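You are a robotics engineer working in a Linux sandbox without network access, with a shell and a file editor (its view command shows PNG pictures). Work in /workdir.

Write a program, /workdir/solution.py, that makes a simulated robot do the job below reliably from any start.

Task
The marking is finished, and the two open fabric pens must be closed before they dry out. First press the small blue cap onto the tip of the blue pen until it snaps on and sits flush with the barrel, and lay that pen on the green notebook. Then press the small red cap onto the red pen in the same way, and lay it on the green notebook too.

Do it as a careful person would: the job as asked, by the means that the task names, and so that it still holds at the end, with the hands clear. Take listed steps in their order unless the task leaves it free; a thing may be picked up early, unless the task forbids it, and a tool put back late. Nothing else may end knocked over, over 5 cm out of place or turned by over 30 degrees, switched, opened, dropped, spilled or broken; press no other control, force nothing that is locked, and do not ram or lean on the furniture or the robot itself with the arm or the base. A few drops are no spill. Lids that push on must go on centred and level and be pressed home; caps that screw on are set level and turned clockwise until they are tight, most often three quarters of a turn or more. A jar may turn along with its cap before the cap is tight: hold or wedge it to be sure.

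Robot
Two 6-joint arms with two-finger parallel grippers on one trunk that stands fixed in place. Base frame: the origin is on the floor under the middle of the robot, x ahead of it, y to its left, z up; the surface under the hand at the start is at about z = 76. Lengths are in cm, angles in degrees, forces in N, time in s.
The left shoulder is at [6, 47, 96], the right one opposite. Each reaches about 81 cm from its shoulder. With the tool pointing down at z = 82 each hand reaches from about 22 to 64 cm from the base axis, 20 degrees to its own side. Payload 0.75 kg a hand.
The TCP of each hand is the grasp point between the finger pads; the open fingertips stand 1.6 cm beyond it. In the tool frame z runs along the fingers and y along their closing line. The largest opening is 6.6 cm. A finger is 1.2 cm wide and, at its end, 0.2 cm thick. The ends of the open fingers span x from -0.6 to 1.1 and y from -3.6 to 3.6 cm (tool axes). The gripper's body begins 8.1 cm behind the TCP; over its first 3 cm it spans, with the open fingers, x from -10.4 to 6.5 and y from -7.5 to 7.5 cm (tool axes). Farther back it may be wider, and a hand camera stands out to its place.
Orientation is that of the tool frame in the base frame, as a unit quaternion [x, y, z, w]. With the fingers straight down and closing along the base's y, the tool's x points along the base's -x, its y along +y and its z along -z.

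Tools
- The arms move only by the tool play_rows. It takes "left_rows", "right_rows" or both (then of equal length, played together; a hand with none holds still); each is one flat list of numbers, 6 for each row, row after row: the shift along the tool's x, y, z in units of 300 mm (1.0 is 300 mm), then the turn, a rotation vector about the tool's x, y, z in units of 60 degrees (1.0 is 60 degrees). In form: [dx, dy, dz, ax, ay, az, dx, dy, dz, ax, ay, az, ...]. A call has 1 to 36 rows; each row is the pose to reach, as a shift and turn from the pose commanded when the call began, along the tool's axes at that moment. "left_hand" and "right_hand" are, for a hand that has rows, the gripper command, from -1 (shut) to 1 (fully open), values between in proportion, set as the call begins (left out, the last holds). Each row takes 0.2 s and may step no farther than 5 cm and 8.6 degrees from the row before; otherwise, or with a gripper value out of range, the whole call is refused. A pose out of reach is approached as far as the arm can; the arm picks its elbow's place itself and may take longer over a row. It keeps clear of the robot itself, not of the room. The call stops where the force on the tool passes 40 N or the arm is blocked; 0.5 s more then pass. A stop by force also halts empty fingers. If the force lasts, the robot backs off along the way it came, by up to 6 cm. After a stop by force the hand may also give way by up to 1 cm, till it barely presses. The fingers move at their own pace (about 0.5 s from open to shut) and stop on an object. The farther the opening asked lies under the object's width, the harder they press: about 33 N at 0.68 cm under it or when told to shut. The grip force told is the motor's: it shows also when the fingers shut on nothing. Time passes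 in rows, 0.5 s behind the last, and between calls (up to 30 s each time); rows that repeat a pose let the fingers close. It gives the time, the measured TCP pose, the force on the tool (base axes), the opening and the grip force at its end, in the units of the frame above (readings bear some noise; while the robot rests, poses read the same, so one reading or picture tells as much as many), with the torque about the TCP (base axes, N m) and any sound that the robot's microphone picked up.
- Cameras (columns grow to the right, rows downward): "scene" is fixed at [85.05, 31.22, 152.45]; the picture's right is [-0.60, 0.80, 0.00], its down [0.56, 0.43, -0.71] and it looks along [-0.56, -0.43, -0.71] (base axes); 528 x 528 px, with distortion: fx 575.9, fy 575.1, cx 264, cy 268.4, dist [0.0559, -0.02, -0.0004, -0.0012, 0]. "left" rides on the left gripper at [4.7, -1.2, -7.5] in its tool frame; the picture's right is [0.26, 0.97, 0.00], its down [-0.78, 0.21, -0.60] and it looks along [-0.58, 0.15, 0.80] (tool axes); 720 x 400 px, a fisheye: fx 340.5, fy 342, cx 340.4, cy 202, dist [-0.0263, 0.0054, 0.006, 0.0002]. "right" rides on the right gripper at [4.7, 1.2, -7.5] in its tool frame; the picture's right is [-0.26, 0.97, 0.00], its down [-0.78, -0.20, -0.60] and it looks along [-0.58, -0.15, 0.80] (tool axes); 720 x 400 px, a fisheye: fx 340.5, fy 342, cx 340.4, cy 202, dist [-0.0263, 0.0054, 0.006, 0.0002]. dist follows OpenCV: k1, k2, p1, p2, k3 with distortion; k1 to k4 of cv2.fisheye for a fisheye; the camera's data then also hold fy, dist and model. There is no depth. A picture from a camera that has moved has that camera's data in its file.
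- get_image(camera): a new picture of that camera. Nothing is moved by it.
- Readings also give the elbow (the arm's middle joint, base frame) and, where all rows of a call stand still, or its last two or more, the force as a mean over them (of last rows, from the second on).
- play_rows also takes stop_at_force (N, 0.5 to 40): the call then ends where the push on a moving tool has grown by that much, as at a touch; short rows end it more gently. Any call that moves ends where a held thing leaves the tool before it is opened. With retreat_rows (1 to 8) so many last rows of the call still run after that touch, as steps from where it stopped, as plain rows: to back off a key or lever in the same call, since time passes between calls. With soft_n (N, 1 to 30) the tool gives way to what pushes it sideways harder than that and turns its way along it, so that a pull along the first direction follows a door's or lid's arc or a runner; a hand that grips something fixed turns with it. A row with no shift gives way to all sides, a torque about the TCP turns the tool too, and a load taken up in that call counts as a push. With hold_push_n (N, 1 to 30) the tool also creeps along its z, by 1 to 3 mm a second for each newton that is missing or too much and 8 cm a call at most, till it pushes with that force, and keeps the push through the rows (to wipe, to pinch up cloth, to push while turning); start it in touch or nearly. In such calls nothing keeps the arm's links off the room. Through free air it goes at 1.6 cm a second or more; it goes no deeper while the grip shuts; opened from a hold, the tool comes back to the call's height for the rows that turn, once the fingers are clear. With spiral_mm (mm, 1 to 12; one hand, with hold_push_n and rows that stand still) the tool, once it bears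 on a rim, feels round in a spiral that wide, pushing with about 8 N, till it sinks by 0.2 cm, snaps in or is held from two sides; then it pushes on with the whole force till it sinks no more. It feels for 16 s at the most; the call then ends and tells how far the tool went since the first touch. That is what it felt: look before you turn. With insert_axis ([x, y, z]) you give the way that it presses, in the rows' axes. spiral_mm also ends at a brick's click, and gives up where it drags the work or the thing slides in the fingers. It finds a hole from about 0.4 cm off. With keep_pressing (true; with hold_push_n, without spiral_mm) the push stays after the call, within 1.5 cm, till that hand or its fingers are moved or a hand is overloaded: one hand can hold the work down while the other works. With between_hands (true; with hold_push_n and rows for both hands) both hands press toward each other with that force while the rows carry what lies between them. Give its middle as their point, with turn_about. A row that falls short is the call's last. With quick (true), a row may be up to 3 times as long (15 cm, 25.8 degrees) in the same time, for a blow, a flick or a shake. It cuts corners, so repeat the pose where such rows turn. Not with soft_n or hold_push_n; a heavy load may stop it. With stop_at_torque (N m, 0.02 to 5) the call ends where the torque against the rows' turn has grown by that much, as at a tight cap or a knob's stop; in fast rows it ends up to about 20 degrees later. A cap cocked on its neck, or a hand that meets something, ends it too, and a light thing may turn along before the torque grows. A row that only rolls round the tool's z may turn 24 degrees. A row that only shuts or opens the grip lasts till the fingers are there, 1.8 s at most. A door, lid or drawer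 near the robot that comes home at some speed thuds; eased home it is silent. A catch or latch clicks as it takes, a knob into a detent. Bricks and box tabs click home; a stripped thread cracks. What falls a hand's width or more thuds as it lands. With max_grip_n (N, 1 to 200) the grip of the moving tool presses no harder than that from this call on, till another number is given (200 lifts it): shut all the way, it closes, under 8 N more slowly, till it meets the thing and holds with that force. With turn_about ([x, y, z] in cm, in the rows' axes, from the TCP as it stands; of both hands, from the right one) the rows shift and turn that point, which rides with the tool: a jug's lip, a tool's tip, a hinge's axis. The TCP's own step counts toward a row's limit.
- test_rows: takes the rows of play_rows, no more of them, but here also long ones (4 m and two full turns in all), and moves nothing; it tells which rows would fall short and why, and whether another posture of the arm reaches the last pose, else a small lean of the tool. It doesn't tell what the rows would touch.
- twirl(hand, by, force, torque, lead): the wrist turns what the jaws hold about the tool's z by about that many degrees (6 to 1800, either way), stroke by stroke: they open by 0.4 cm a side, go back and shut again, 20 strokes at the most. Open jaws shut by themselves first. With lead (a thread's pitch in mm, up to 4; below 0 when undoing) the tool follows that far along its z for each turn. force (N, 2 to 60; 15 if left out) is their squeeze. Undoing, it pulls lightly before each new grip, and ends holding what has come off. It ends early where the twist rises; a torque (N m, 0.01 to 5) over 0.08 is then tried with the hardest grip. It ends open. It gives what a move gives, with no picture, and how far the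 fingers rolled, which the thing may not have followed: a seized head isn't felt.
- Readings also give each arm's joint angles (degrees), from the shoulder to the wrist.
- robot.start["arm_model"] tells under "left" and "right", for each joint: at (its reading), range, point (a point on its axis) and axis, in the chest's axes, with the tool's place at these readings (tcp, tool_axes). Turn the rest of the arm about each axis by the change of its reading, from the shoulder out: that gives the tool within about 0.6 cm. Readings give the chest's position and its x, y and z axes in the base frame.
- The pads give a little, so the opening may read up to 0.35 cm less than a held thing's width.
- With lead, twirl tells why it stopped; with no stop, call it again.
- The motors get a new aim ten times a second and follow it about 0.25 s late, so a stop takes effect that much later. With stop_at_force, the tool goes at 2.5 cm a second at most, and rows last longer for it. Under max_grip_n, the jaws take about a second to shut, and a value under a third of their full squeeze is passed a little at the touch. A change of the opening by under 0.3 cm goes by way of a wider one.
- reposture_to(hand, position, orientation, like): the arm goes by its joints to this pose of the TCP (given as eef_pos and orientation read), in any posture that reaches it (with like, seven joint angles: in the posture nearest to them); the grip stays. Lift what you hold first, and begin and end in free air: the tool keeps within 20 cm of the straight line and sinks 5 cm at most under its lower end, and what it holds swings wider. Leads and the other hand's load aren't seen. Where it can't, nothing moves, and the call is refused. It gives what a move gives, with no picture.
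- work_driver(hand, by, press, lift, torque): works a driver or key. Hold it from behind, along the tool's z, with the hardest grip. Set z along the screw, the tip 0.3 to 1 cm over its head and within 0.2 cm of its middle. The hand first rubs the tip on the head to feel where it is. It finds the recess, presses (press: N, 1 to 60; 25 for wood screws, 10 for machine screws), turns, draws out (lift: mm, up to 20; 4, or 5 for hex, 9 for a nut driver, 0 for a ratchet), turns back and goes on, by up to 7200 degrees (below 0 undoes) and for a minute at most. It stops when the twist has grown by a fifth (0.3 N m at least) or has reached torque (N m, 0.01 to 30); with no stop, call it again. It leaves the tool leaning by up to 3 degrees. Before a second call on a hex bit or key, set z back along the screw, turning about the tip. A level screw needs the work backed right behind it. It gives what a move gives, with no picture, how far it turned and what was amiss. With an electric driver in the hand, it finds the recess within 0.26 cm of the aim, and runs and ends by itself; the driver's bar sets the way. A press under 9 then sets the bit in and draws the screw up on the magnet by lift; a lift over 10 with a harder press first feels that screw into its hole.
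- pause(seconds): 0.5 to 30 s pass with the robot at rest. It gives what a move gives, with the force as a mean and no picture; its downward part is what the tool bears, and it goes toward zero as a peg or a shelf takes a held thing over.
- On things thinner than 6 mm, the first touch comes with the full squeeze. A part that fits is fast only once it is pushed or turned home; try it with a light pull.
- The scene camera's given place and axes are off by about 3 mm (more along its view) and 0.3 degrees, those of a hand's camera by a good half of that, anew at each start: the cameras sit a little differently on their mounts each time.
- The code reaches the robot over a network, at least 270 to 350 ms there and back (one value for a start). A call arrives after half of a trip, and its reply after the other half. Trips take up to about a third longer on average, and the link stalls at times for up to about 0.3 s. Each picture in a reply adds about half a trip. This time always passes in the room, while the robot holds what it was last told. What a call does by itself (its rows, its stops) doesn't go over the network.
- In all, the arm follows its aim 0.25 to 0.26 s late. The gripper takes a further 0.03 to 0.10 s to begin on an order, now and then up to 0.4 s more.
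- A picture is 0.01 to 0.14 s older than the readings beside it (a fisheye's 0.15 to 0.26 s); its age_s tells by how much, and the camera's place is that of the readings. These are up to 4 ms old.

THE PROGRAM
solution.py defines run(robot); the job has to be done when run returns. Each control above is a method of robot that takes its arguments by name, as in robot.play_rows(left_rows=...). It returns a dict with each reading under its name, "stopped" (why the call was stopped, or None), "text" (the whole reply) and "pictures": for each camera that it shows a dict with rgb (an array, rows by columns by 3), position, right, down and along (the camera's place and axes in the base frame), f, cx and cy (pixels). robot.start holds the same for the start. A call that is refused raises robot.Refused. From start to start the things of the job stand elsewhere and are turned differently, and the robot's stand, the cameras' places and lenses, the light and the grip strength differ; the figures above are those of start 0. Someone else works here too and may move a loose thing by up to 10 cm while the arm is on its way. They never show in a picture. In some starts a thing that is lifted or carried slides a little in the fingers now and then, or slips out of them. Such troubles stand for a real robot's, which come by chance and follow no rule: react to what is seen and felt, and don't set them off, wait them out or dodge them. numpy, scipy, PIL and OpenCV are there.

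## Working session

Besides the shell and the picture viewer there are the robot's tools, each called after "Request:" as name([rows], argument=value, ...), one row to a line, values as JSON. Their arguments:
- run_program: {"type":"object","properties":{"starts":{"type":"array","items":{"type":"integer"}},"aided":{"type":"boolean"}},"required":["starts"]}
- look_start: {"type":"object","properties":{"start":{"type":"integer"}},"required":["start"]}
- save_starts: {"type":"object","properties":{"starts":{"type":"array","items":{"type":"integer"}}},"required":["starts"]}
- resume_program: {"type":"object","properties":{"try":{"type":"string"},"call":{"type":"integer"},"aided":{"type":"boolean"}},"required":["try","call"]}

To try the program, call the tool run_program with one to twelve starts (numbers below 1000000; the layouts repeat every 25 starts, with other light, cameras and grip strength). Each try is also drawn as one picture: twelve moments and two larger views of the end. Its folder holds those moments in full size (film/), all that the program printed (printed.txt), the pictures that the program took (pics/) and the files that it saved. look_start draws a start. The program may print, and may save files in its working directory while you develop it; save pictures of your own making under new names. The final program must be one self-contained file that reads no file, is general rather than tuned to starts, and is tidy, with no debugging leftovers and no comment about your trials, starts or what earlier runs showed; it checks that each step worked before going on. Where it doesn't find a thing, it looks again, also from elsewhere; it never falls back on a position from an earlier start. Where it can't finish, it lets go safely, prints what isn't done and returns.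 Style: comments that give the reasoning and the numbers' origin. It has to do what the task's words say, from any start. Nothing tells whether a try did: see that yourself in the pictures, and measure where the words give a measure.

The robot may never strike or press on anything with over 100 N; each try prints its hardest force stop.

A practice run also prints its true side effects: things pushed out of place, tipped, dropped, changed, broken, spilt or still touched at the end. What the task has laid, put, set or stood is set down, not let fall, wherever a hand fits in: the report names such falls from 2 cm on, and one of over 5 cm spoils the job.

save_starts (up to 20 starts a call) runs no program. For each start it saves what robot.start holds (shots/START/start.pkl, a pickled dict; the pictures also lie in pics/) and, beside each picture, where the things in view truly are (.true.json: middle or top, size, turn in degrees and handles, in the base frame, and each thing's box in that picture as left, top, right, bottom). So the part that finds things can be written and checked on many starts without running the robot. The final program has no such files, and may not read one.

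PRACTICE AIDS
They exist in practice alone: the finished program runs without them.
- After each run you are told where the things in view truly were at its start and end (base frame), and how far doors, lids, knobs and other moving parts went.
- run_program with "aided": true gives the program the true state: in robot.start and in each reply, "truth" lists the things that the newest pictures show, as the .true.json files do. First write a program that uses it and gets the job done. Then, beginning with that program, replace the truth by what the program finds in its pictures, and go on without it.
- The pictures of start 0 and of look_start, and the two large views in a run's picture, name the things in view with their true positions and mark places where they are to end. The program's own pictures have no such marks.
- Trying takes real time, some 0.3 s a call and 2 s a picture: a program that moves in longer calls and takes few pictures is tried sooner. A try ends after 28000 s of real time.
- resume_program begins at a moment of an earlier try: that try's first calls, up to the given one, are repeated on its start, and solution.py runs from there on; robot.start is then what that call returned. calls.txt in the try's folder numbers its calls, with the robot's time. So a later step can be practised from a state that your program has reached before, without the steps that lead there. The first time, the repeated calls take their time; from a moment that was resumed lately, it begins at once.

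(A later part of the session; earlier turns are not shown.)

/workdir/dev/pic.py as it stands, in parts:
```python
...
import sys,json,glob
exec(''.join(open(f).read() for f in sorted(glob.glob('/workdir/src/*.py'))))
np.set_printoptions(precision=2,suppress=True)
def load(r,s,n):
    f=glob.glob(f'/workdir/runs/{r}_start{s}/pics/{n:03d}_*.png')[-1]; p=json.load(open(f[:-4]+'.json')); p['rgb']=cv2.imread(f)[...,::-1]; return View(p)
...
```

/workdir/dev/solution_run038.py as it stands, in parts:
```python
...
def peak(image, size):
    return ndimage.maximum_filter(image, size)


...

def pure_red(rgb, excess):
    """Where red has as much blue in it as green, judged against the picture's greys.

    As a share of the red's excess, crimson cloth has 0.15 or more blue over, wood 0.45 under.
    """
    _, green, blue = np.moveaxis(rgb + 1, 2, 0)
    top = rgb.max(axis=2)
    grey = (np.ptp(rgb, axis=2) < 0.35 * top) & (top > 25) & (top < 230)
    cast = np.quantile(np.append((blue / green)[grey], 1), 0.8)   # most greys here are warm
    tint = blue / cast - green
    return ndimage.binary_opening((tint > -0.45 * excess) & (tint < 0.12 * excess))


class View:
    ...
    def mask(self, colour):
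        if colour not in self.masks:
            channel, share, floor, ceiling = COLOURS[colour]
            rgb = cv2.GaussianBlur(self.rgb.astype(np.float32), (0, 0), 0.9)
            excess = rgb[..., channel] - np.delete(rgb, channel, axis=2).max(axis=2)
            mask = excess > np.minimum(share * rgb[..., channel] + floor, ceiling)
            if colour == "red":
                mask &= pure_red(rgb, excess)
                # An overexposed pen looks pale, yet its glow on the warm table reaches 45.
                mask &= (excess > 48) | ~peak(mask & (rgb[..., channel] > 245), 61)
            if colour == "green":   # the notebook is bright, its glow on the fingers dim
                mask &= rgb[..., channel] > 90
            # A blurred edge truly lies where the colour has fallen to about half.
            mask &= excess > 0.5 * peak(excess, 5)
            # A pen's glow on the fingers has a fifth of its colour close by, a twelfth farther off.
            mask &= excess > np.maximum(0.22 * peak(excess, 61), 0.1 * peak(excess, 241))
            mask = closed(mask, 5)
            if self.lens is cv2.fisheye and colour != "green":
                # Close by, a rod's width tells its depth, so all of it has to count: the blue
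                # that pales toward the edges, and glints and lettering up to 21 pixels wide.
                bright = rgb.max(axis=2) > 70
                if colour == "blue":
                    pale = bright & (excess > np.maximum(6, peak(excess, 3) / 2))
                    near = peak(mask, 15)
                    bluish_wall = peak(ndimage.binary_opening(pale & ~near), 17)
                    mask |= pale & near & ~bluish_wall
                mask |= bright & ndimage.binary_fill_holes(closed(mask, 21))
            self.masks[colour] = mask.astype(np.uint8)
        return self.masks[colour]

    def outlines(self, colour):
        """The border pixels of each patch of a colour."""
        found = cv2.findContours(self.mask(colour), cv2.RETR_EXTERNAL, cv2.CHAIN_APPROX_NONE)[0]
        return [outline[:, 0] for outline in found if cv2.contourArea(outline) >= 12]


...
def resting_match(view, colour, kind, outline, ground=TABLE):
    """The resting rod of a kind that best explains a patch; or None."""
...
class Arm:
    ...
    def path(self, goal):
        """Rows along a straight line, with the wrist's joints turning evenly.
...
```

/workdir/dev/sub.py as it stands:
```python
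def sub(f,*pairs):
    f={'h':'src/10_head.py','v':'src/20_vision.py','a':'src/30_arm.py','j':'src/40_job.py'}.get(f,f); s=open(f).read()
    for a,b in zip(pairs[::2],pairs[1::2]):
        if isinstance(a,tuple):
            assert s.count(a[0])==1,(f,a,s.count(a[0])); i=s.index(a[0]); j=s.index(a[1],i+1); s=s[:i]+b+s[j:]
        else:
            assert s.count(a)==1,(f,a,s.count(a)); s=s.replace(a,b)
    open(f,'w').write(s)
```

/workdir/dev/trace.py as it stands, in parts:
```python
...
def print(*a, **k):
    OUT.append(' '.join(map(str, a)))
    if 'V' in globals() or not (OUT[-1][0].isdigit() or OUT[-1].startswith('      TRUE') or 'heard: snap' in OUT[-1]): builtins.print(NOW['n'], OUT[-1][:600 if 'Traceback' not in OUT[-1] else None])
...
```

View /tmp/m.png

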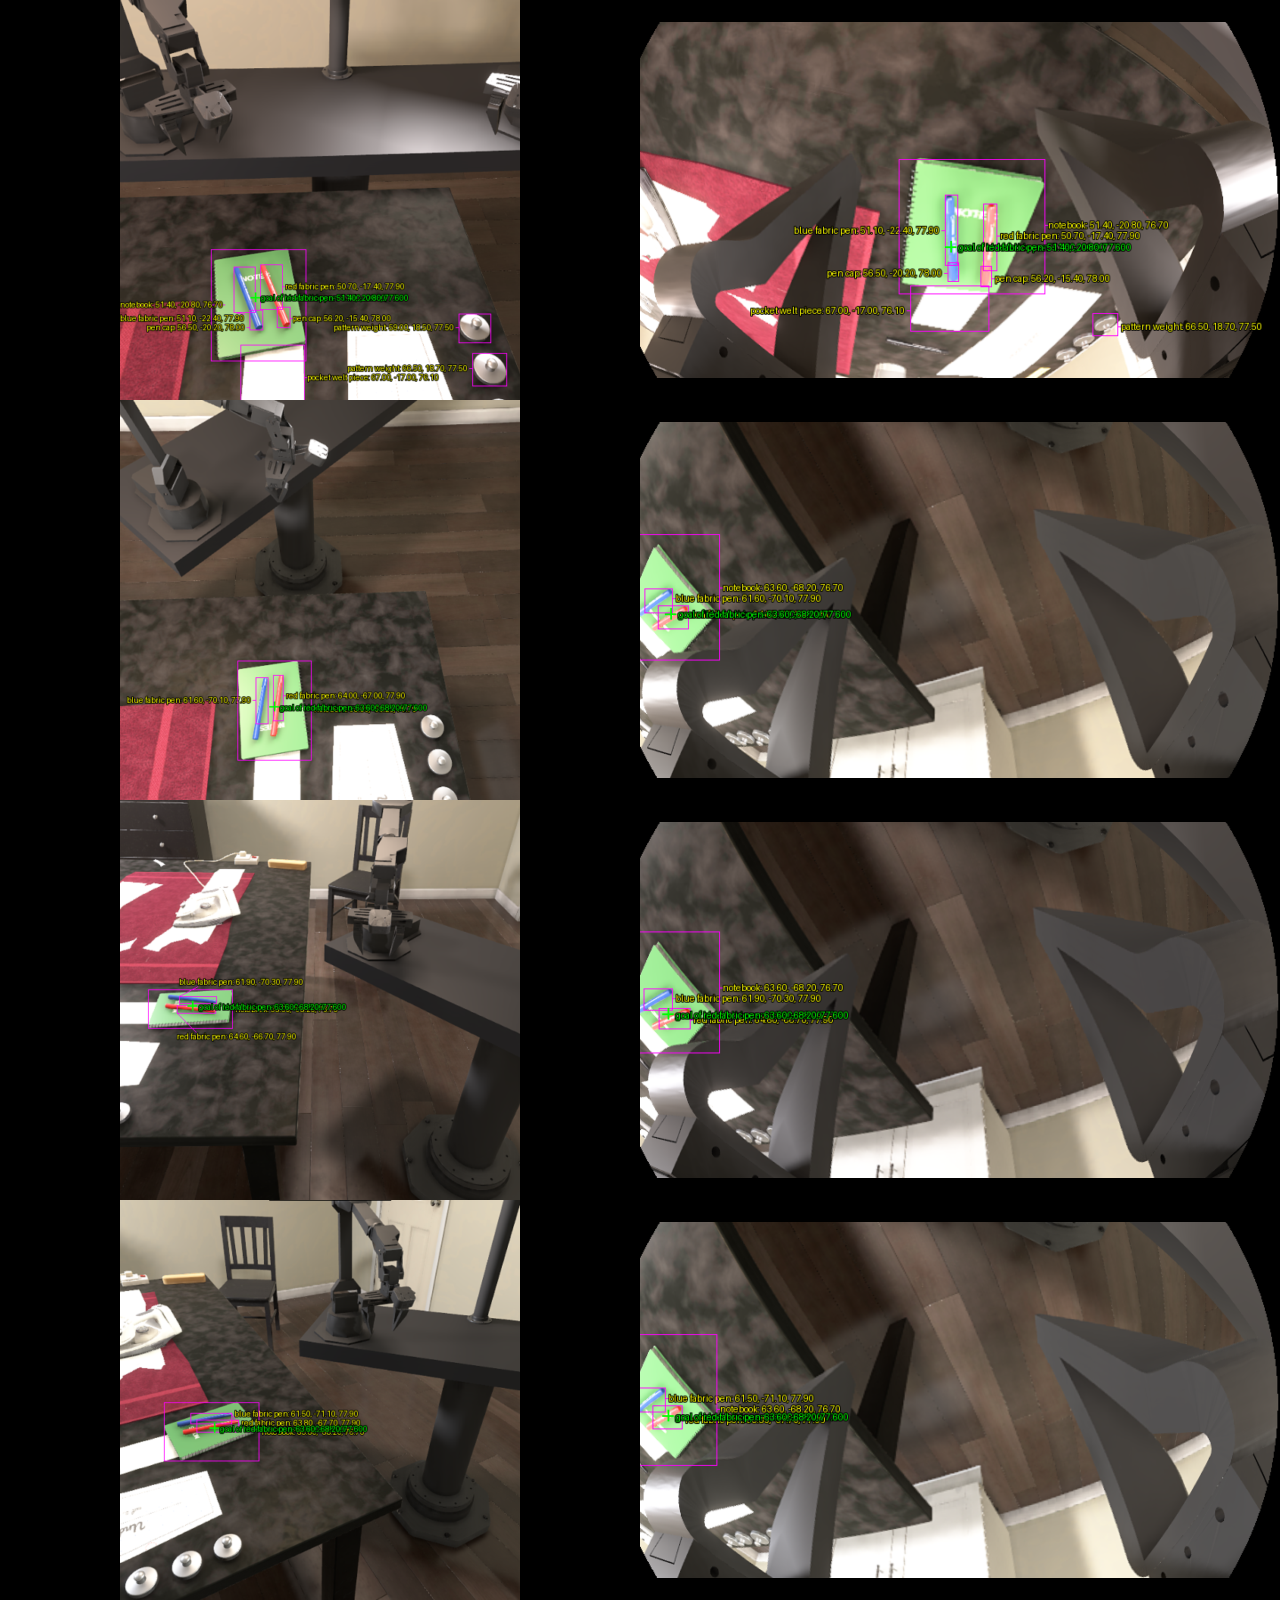

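```bash
cd /workdir && cat > dev/t_121.py <<'EOF'
import sys; sys.path.insert(0,'dev')
from pic import *
ims=[]
for n in map(int,sys.argv[1:]):
    v=load('038','121',n); m=v.mask('red'); im=v.rgb.copy(); im[m==0]//=3
    rgb=cv2.GaussianBlur(v.rgb.astype(np.float32),(0,0),0.9); ex=rgb[...,0]-rgb[...,1:].max(2)
    e=np.dstack([np.clip(ex*2,0,255)]*3).astype(np.uint8); e[~pure_red(rgb,ex),1]=0
    ims.append(np.hstack([x[:,220:500] for x in (v.rgb,im,e)]))
    for o in v.outlines('red'):
        r=resting_match(v,'red','capped pen',o); print(n,len(o),o.mean(0),r)
    ys,xs=np.nonzero(m); 
    for y in (100,150,200): x=int(np.median(xs[ys==y])) if (ys==y).any() else 360; print(y,v.rgb[y,x-16:x+17:4].tolist())
cv2.imwrite('/tmp/m.png',cv2.resize(np.vstack(ims)[...,::-1],None,fx=1.6,fy=1.6))
EOF
python3 dev/t_121.py 214 248
```

```text
214 233 [378.05 194.73] None
214 124 [347.33  80.44] None
100 [[238, 191, 200], [234, 213, 222], [236, 203, 210], [242, 184, 194], [239, 172, 178], [241, 222, 227], [232, 255, 249], [161, 233, 154], [168, 248, 166]]
150 [[238, 202, 210], [233, 198, 210], [249, 250, 252], [244, 234, 242], [236, 165, 175], [161, 185, 127], [139, 207, 128], [145, 223, 139], [155, 239, 153]]
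200 [[204, 160, 145], [248, 206, 217], [230, 185, 195], [248, 249, 255], [231, 163, 169], [186, 194, 144], [134, 198, 121], [135, 205, 128], [146, 227, 142]]
248 372 [388.09 162.52] Match(rod=Rod(kind='capped pen', middle=array([ 50.69, -16.97,  76.59]), axis=array([ 0.92,  0.37, -0.11])), agrees=np.float64(0.9924242424242424), filled=np.float64(0.41980624327233584), cost=np.float64(139.6045965088066))
100 [[148, 203, 132], [216, 166, 146], [235, 168, 175], [239, 220, 228], [232, 199, 206], [241, 216, 229], [230, 182, 190], [213, 155, 144], [142, 184, 132]]
150 [[251, 234, 246], [227, 183, 188], [236, 240, 249], [232, 195, 203], [232, 144, 146], [169, 170, 120], [125, 182, 114], [134, 200, 123], [137, 213, 133]]
200 [[230, 194, 201], [228, 170, 179], [243, 224, 235], [233, 200, 209], [231, 155, 163], [172, 180, 133], [132, 194, 117], [139, 210, 131], [146, 226, 144]]
```

View /tmp/m.png

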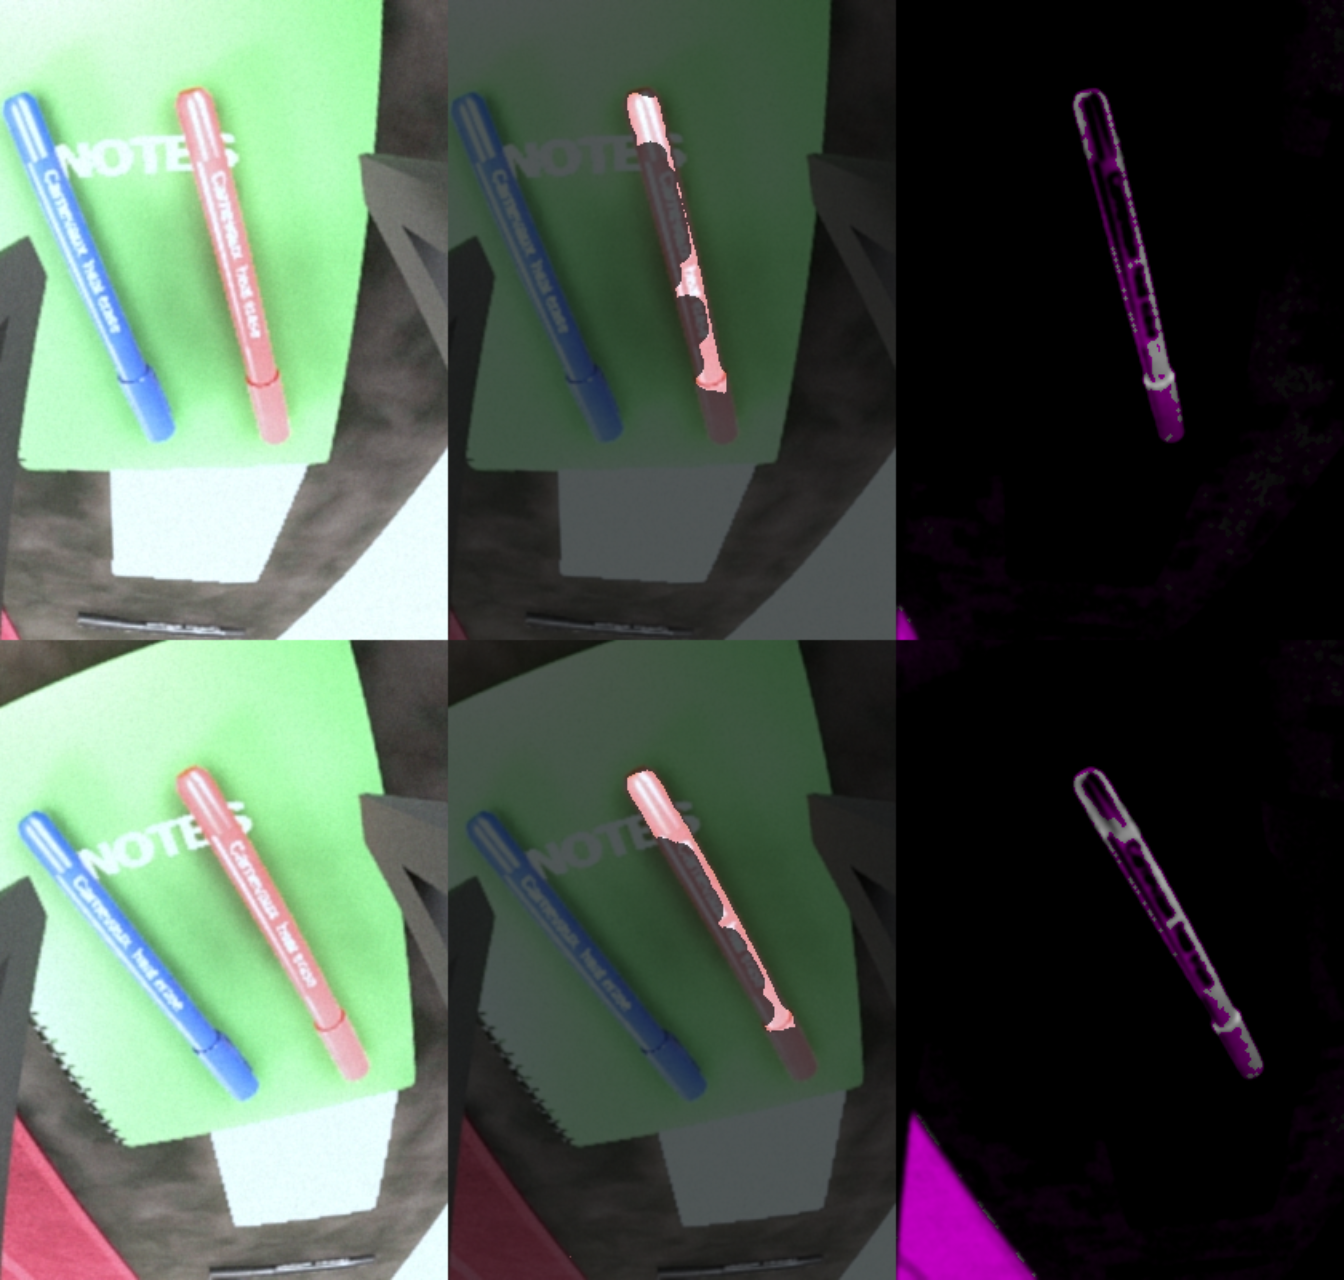

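```bash
cd /workdir && cat > dev/t_hue.py <<'EOF'
import sys,glob,json,random
src=''.join(open(f).read() for f in sorted(glob.glob('/workdir/src/*.py')))
A={}; exec(src,A)
B={}; new=src.replace("(tint < 0.12 * excess)","(tint < 0.12 * excess + 0.2 * np.maximum(green - 120, 0))"); assert new!=src; exec(new,B)
import numpy as np,cv2
fs=sorted(glob.glob('shots/*/pics/*.png'))+[f for r in ('028','029','031','032','036','038') for f in sorted(glob.glob(f'runs/{r}_*/pics/*.png'))[::2]]
fs=fs[int(sys.argv[1])::2]; R=[]
for f in fs:
    p=json.load(open(f[:-4]+'.json')); p['rgb']=cv2.imread(f)[...,::-1]
    a,b=(M['View'](p).mask('red')>0 for M in (A,B)); R.append((int((a^b).sum()),f))
json.dump(R,open(f'/tmp/hue{sys.argv[1]}.json','w'))
EOF
(timeout 560 python3 dev/t_hue.py 0 &) ; time timeout 560 python3 dev/t_hue.py 1; sleep 6
cat > dev/t_hue2.py <<'EOF'
exec(open('dev/t_hue.py').read().split('fs=')[0])
R=sorted(json.load(open('/tmp/hue0.json'))+json.load(open('/tmp/hue1.json')),reverse=True); print(len(R),[sum(r[0]>t for r in R) for t in (0,10,50,200)])
seen={}; ims=[]
for d,f in R:
    k=f.split('/')[1],'scene' in f; seen[k]=seen.get(k,0)+1
    if seen[k]>(3 if '121' in f else 1): continue
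    p=json.load(open(f[:-4]+'.json')); p['rgb']=cv2.imread(f)[...,::-1]
    a,b=(M['View'](p).mask('red')>0 for M in (A,B)); y,x=np.median(np.nonzero(a^b),axis=1)
    im=p['rgb'][...,::-1].copy(); o=im.copy(); o[~b]//=3; o[b&~a]=(0,255,255)
    t=np.hstack([cv2.getRectSubPix(i,(130,260),(x,y)) for i in (im,o)]); cv2.putText(t,f'{k[0][-7:]} {f[-13:-4]} {d}',(2,14),0,.5,(255,0,255),1); ims.append(t)
    if len(ims)==24: break
cv2.imwrite('/tmp/m.png',np.vstack([np.hstack(ims[i:i+6]) for i in range(0,24,6)]))
EOF
python3 dev/t_hue2.py
```

```text
2427 [997, 594, 308, 67]
real	3m37.055s
user	3m22.075s
sys	0m9.737s
```

View /tmp/m.png

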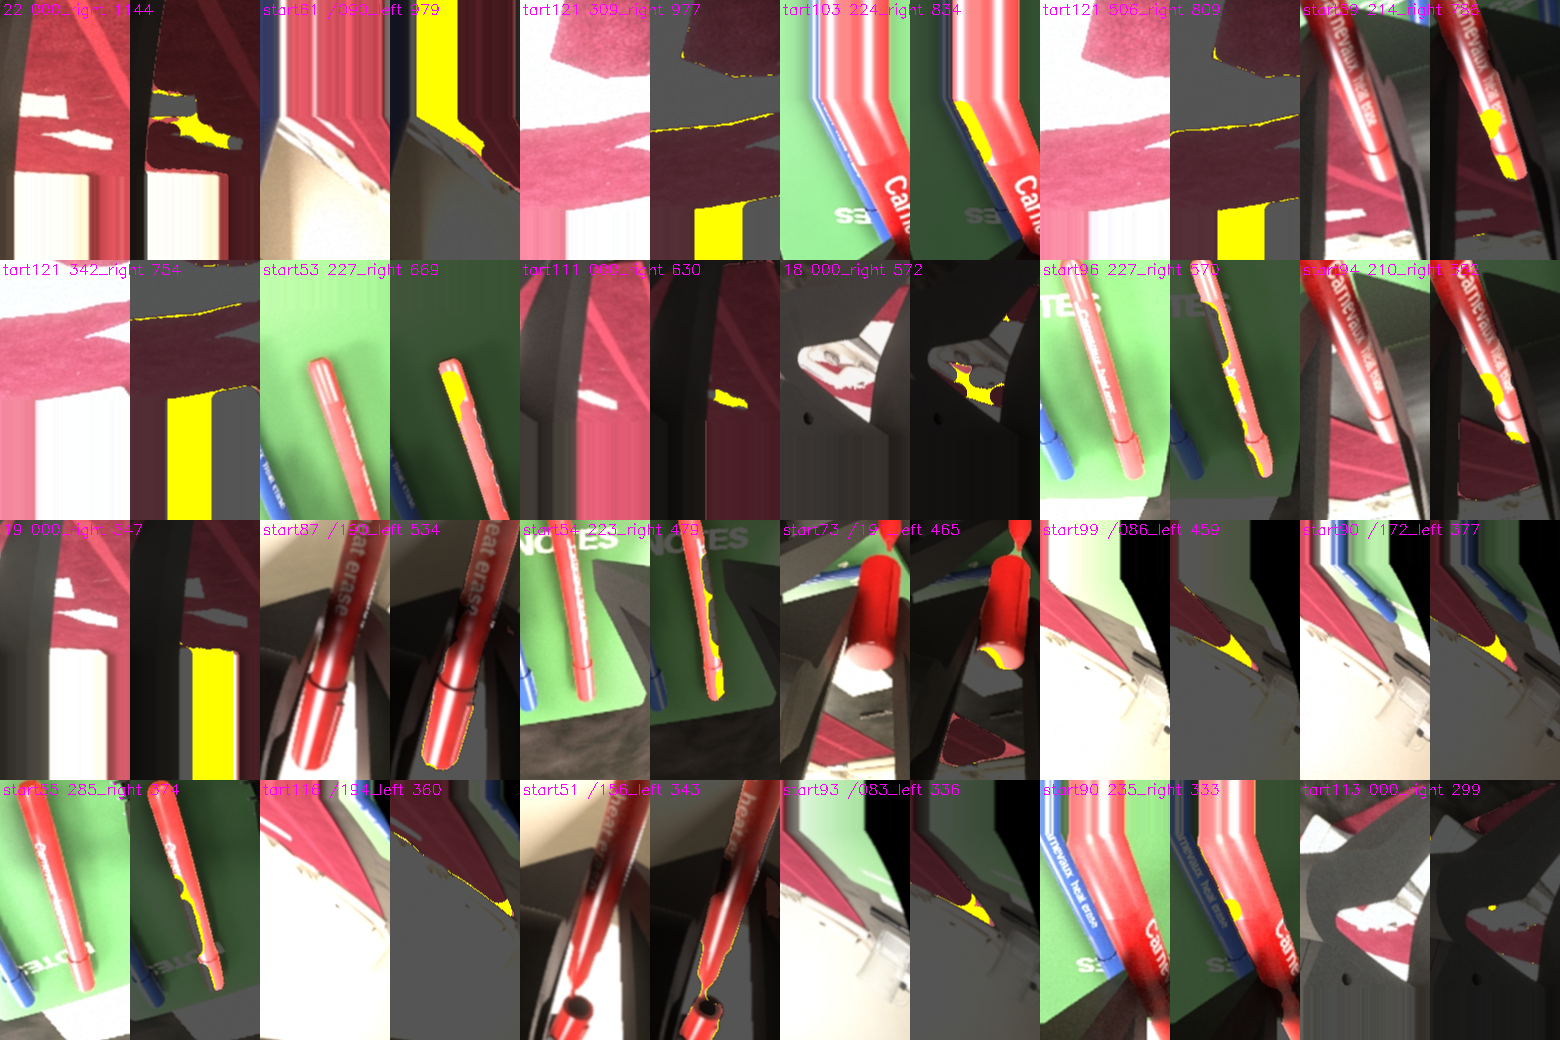

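```bash
cd /workdir && cat > dev/t_hue3.py <<'EOF'
import sys,glob,json,random
import numpy as np,cv2
src=''.join(open(f).read() for f in sorted(glob.glob('/workdir/src/*.py')))
for k in (0,0.05,0.1,0.15,0.2):
    B={}; exec(src.replace("(tint < 0.12 * excess)",f"(tint < 0.12 * excess + {k} * np.maximum(green - 120, 0))").replace("    tint = blue","    globals()['CAST']=cast\n    tint = blue"),B); out=[]
    for n in (214,248,281,314,347,380):
      for f in glob.glob(f'runs/038_start121/pics/{n}_right.png'):
        p=json.load(open(f[:-4]+'.json')); p['rgb']=cv2.imread(f)[...,::-1]; v=B['View'](p)
        ms=[B['resting_match'](v,'red','capped pen',o) for o in v.outlines('red')]
        out.append((n,round(float(B['CAST']),2),[(round(float(m.agrees),2),round(float(m.filled),2)) for m in ms if m]))
    print(k,out)
C=[]
for f in sorted(glob.glob('runs/038_start121/pics/*_right.png'))[:40]:
    p=json.load(open(f[:-4]+'.json')); p['rgb']=cv2.imread(f)[...,::-1]; B['View'](p).mask('red'); C.append(round(float(B['CAST']),2))
print(C)
EOF
python3 dev/t_hue3.py; cat dev/t_capped.py
```

```text
0 [(214, 1.01, []), (248, 1.01, [(0.99, 0.42)])]
0.05 [(214, 1.01, []), (248, 1.01, [(0.99, 0.42)])]
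0.1 [(214, 1.01, []), (248, 1.01, [(0.99, 0.42)])]
0.15 [(214, 1.01, []), (248, 1.01, [(0.99, 0.42)])]
0.2 [(214, 1.01, []), (248, 1.01, [(0.99, 0.42)])]
[1.02, 0.98, 0.98, 0.99, 1.0, 1.0, 1.0, 1.03, 1.03, 1.03, 1.02, 0.98, 1.02, 1.01, 0.98, 0.98, 0.99, 1.0, 1.0, 1.0, 1.03, 1.02, 1.03, 1.01, 0.97, 1.02, 1.01, 0.99, 0.99, 0.99, 1.01, 1.01, 1.01, 1.01, 1.02, 1.02, 1.02, 1.03, 1.04, 1.01]
"""python3 dev/t_capped.py run_start ...: does a held pen show its cap?"""
import glob,re,sys
for f in sorted(glob.glob('src/*.py'))+['dev/draw.py']: exec(open(f).read())
ims=[]
def rod(s):
    k,a,b=re.match(r'([a-z]+)\[([^]]*)\]\[([^]]*)\]',s).groups(); return Rod(k,np.array(a.split(),float),unit(np.array(b.split(),float)))
for run in sys.argv[1:]:
    L,C=load(run); n,s=run.split('_'); d=f'runs/{int(n):03d}_start{s}/'; lines=list(open(d+'trace.txt')); paired={int(l.split()[0])-1 for l in lines if 'paired_match' in l}
    for l in lines:
        if 'resting_rods' in l: col=l.split()[4]
        if 'held_match' not in l: continue
        n=int(l.split()[0]); held=rod(l.split(' ',4)[4])
        if held.kind=='cap' or n in paired: continue
        v=viewof(C[n]); side=list(C[n]['pictures'])[0]; P=posof(C[n],side)
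        e=Evidence(v,col,[held._replace(kind='capped').in_base(P)],1.0)
        M=[locate(e,held._replace(kind=k).in_base(P),in_hand_leeway(held,P,.4,4)) for k in('pen','capped')]
        print(run,n,side,col,held.kind,' '.join(f'{m.cost:.1f}' for m in M),f'{M[0].cost-M[1].cost:.1f}')
        ims.append(strip(v,col,[M[held.kind=='capped'].rod],f'{run}:{n}',1))
mont(ims[:20],10,'/tmp/m.png')
```

```bash
cd /workdir && rm -rf /tmp/src_038 && cp -r src /tmp/src_038 && python3 - <<'EOF'
exec(open('dev/sub.py').read())
sub('v',('def pure_red(rgb, excess):','    _, green, blue'),'''def blueness(rgb, excess):
    """By what share of red's excess blue exceeds green, judged against the picture's greys."""
''',
'''    tint = blue / cast - green
    return ndimage.binary_opening((tint > -0.45 * excess) & (tint < 0.12 * excess))
''','''    return (blue / cast - green) / np.maximum(excess, 0.01)
''',
'''                mask &= pure_red(rgb, excess)
                # An overexposed pen looks pale, yet its glow on the warm table reaches 45.
                mask &= (excess > 48) | ~peak(mask & (rgb[..., channel] > 245), 61)
''','''                tint = blueness(rgb, excess)   # crimson cloth has 0.15 or more, wood under -0.45
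                mask &= ndimage.binary_opening((tint > -0.45) & (tint < 0.12))
                # An overexposed pen's glow on the warm table reaches 45, while the pen itself
                # fades to a pink of 30. Cloth as pale as that has a tint of 0.35.
                mask &= (excess > 48) | ~peak(mask & (rgb[..., channel] > 245), 61)
                pink = (rgb.min(axis=2) > 140) & (excess > 30) & (np.abs(tint) < 0.25)
                mask |= ndimage.binary_opening(pink)
''')
EOF
python3 - <<'EOF'
s=open('/workdir/dev/t_hue.py').read()
i=s.index('A={}'); j=s.index('import numpy')
s=s[:i]+"B={}; exec(src,B)\nA={}; exec(open('/workdir/dev/solution_run038.py').read(),A)\n"+s[j:]
open('/workdir/dev/t_hue.py','w').write(s)
EOF
sed -i 's/; e\[~pure_red(rgb,ex),1\]=0//' dev/t_121.py; python3 dev/t_121.py 214 248 | grep -v '\[\['
(timeout 540 python3 dev/t_hue.py 0 &) ; time timeout 540 python3 dev/t_hue.py 1; sleep 8; python3 dev/t_hue2.py
```

```text
214 464 [368.15 163.36] Match(rod=Rod(kind='capped pen', middle=array([ 50.89, -16.95,  76.97]), axis=array([0.92, 0.38, 0.01])), agrees=np.float64(0.9973821989528796), filled=np.float64(0.6720285969615728), cost=np.float64(79.06282144669392))
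248 39 [  8.77 341.79] Match(rod=Rod(kind='capped pen', middle=array([ 76.63, -92.56,  78.02]), axis=array([ 0.19, -0.98, -0.02])), agrees=np.float64(0.9863013698630136), filled=np.float64(0.71875), cost=np.float64(45.9034762573361))
248 415 [392.2  174.85] Match(rod=Rod(kind='capped pen', middle=array([ 50.91, -16.9 ,  77.02]), axis=array([0.92, 0.38, 0.01])), agrees=np.float64(0.9976218787158145), filled=np.float64(0.744165170556553), cost=np.float64(68.53600852023901))
2427 [615, 393, 206, 115]
real	3m48.515s
user	3m37.921s
sys	0m8.755s
```

View /tmp/m.png

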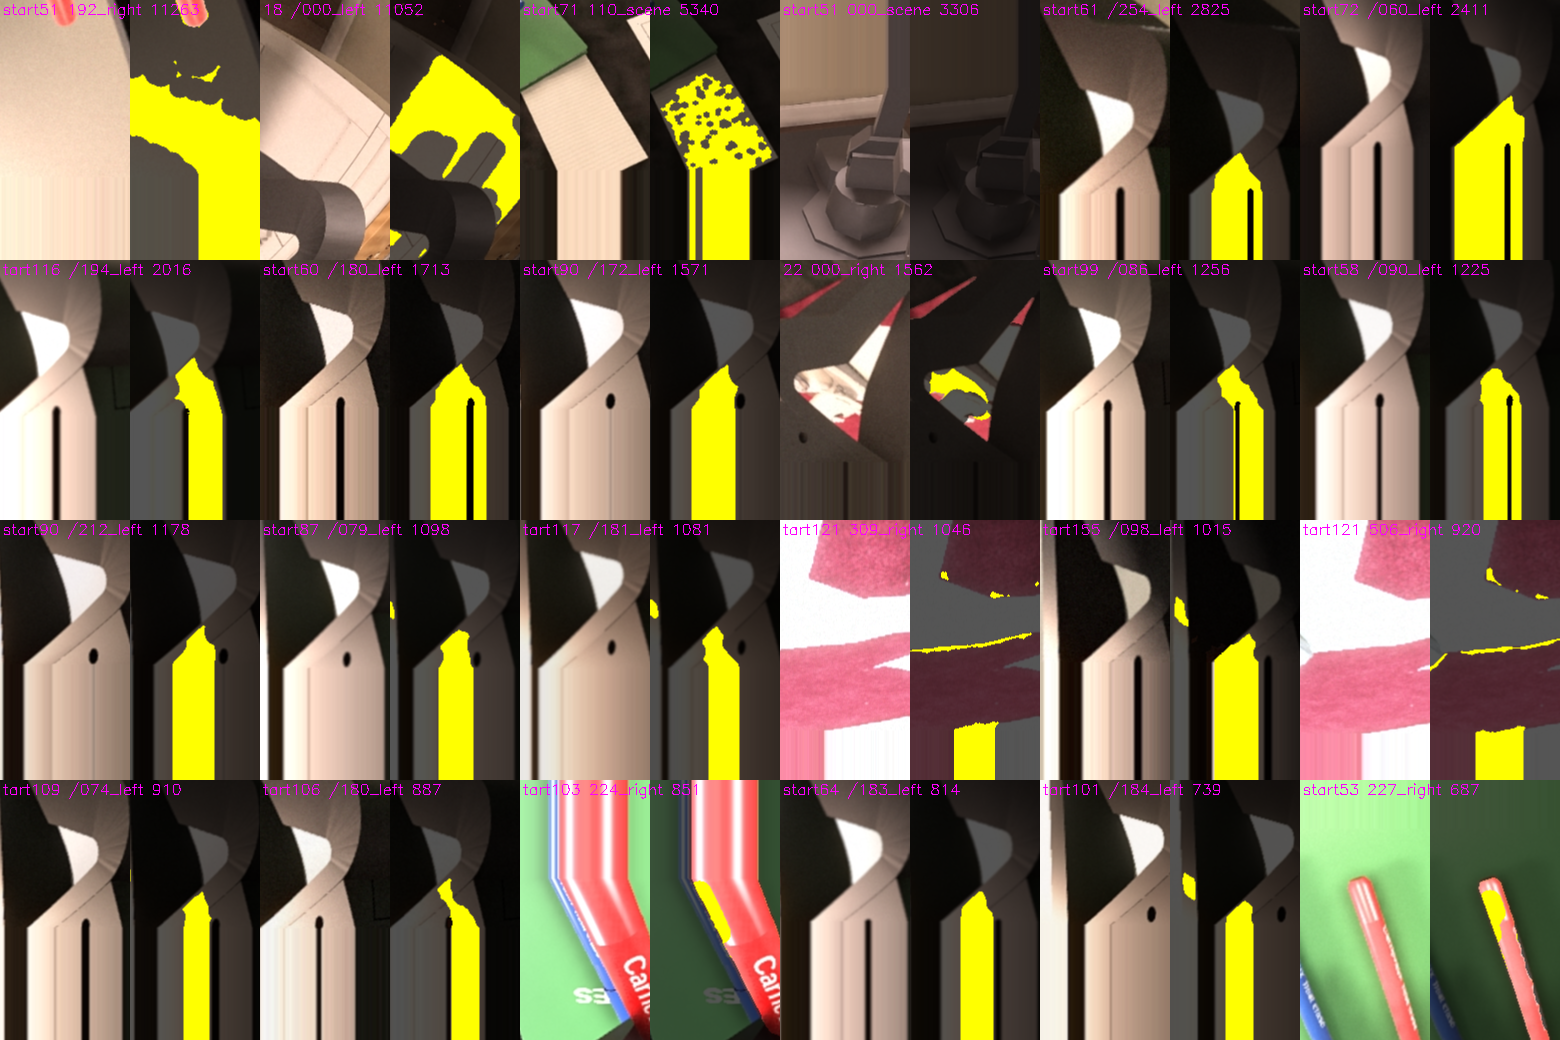

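```bash
cd /workdir && cp /tmp/src_038/*.py src/ && cat src/*.py | md5sum && md5sum solution.py dev/solution_run038.py && wc -l src/*.py && cat dev/build.sh
```

```text
bb7e8ae14bb336f604971e556316e0fe  -
bb7e8ae14bb336f604971e556316e0fe  solution.py
bb7e8ae14bb336f604971e556316e0fe  dev/solution_run038.py
  128 src/10_head.py
  331 src/20_vision.py
  301 src/30_arm.py
  632 src/40_job.py
 1392 total
#!/bin/sh
# build.sh [dev [extra line]]: join the sources into solution.py (dev: with tracing; e.g. "DROP={('blue','cap'):(yaw,tip,down)}")
cd /workdir && cat src/*.py > solution.py && [ "$1" = dev ] && echo "$2" >> solution.py && cat dev/trace.py >> solution.py
python3 -m py_compile solution.py && rm -rf __pycache__ && wc -l solution.py
```

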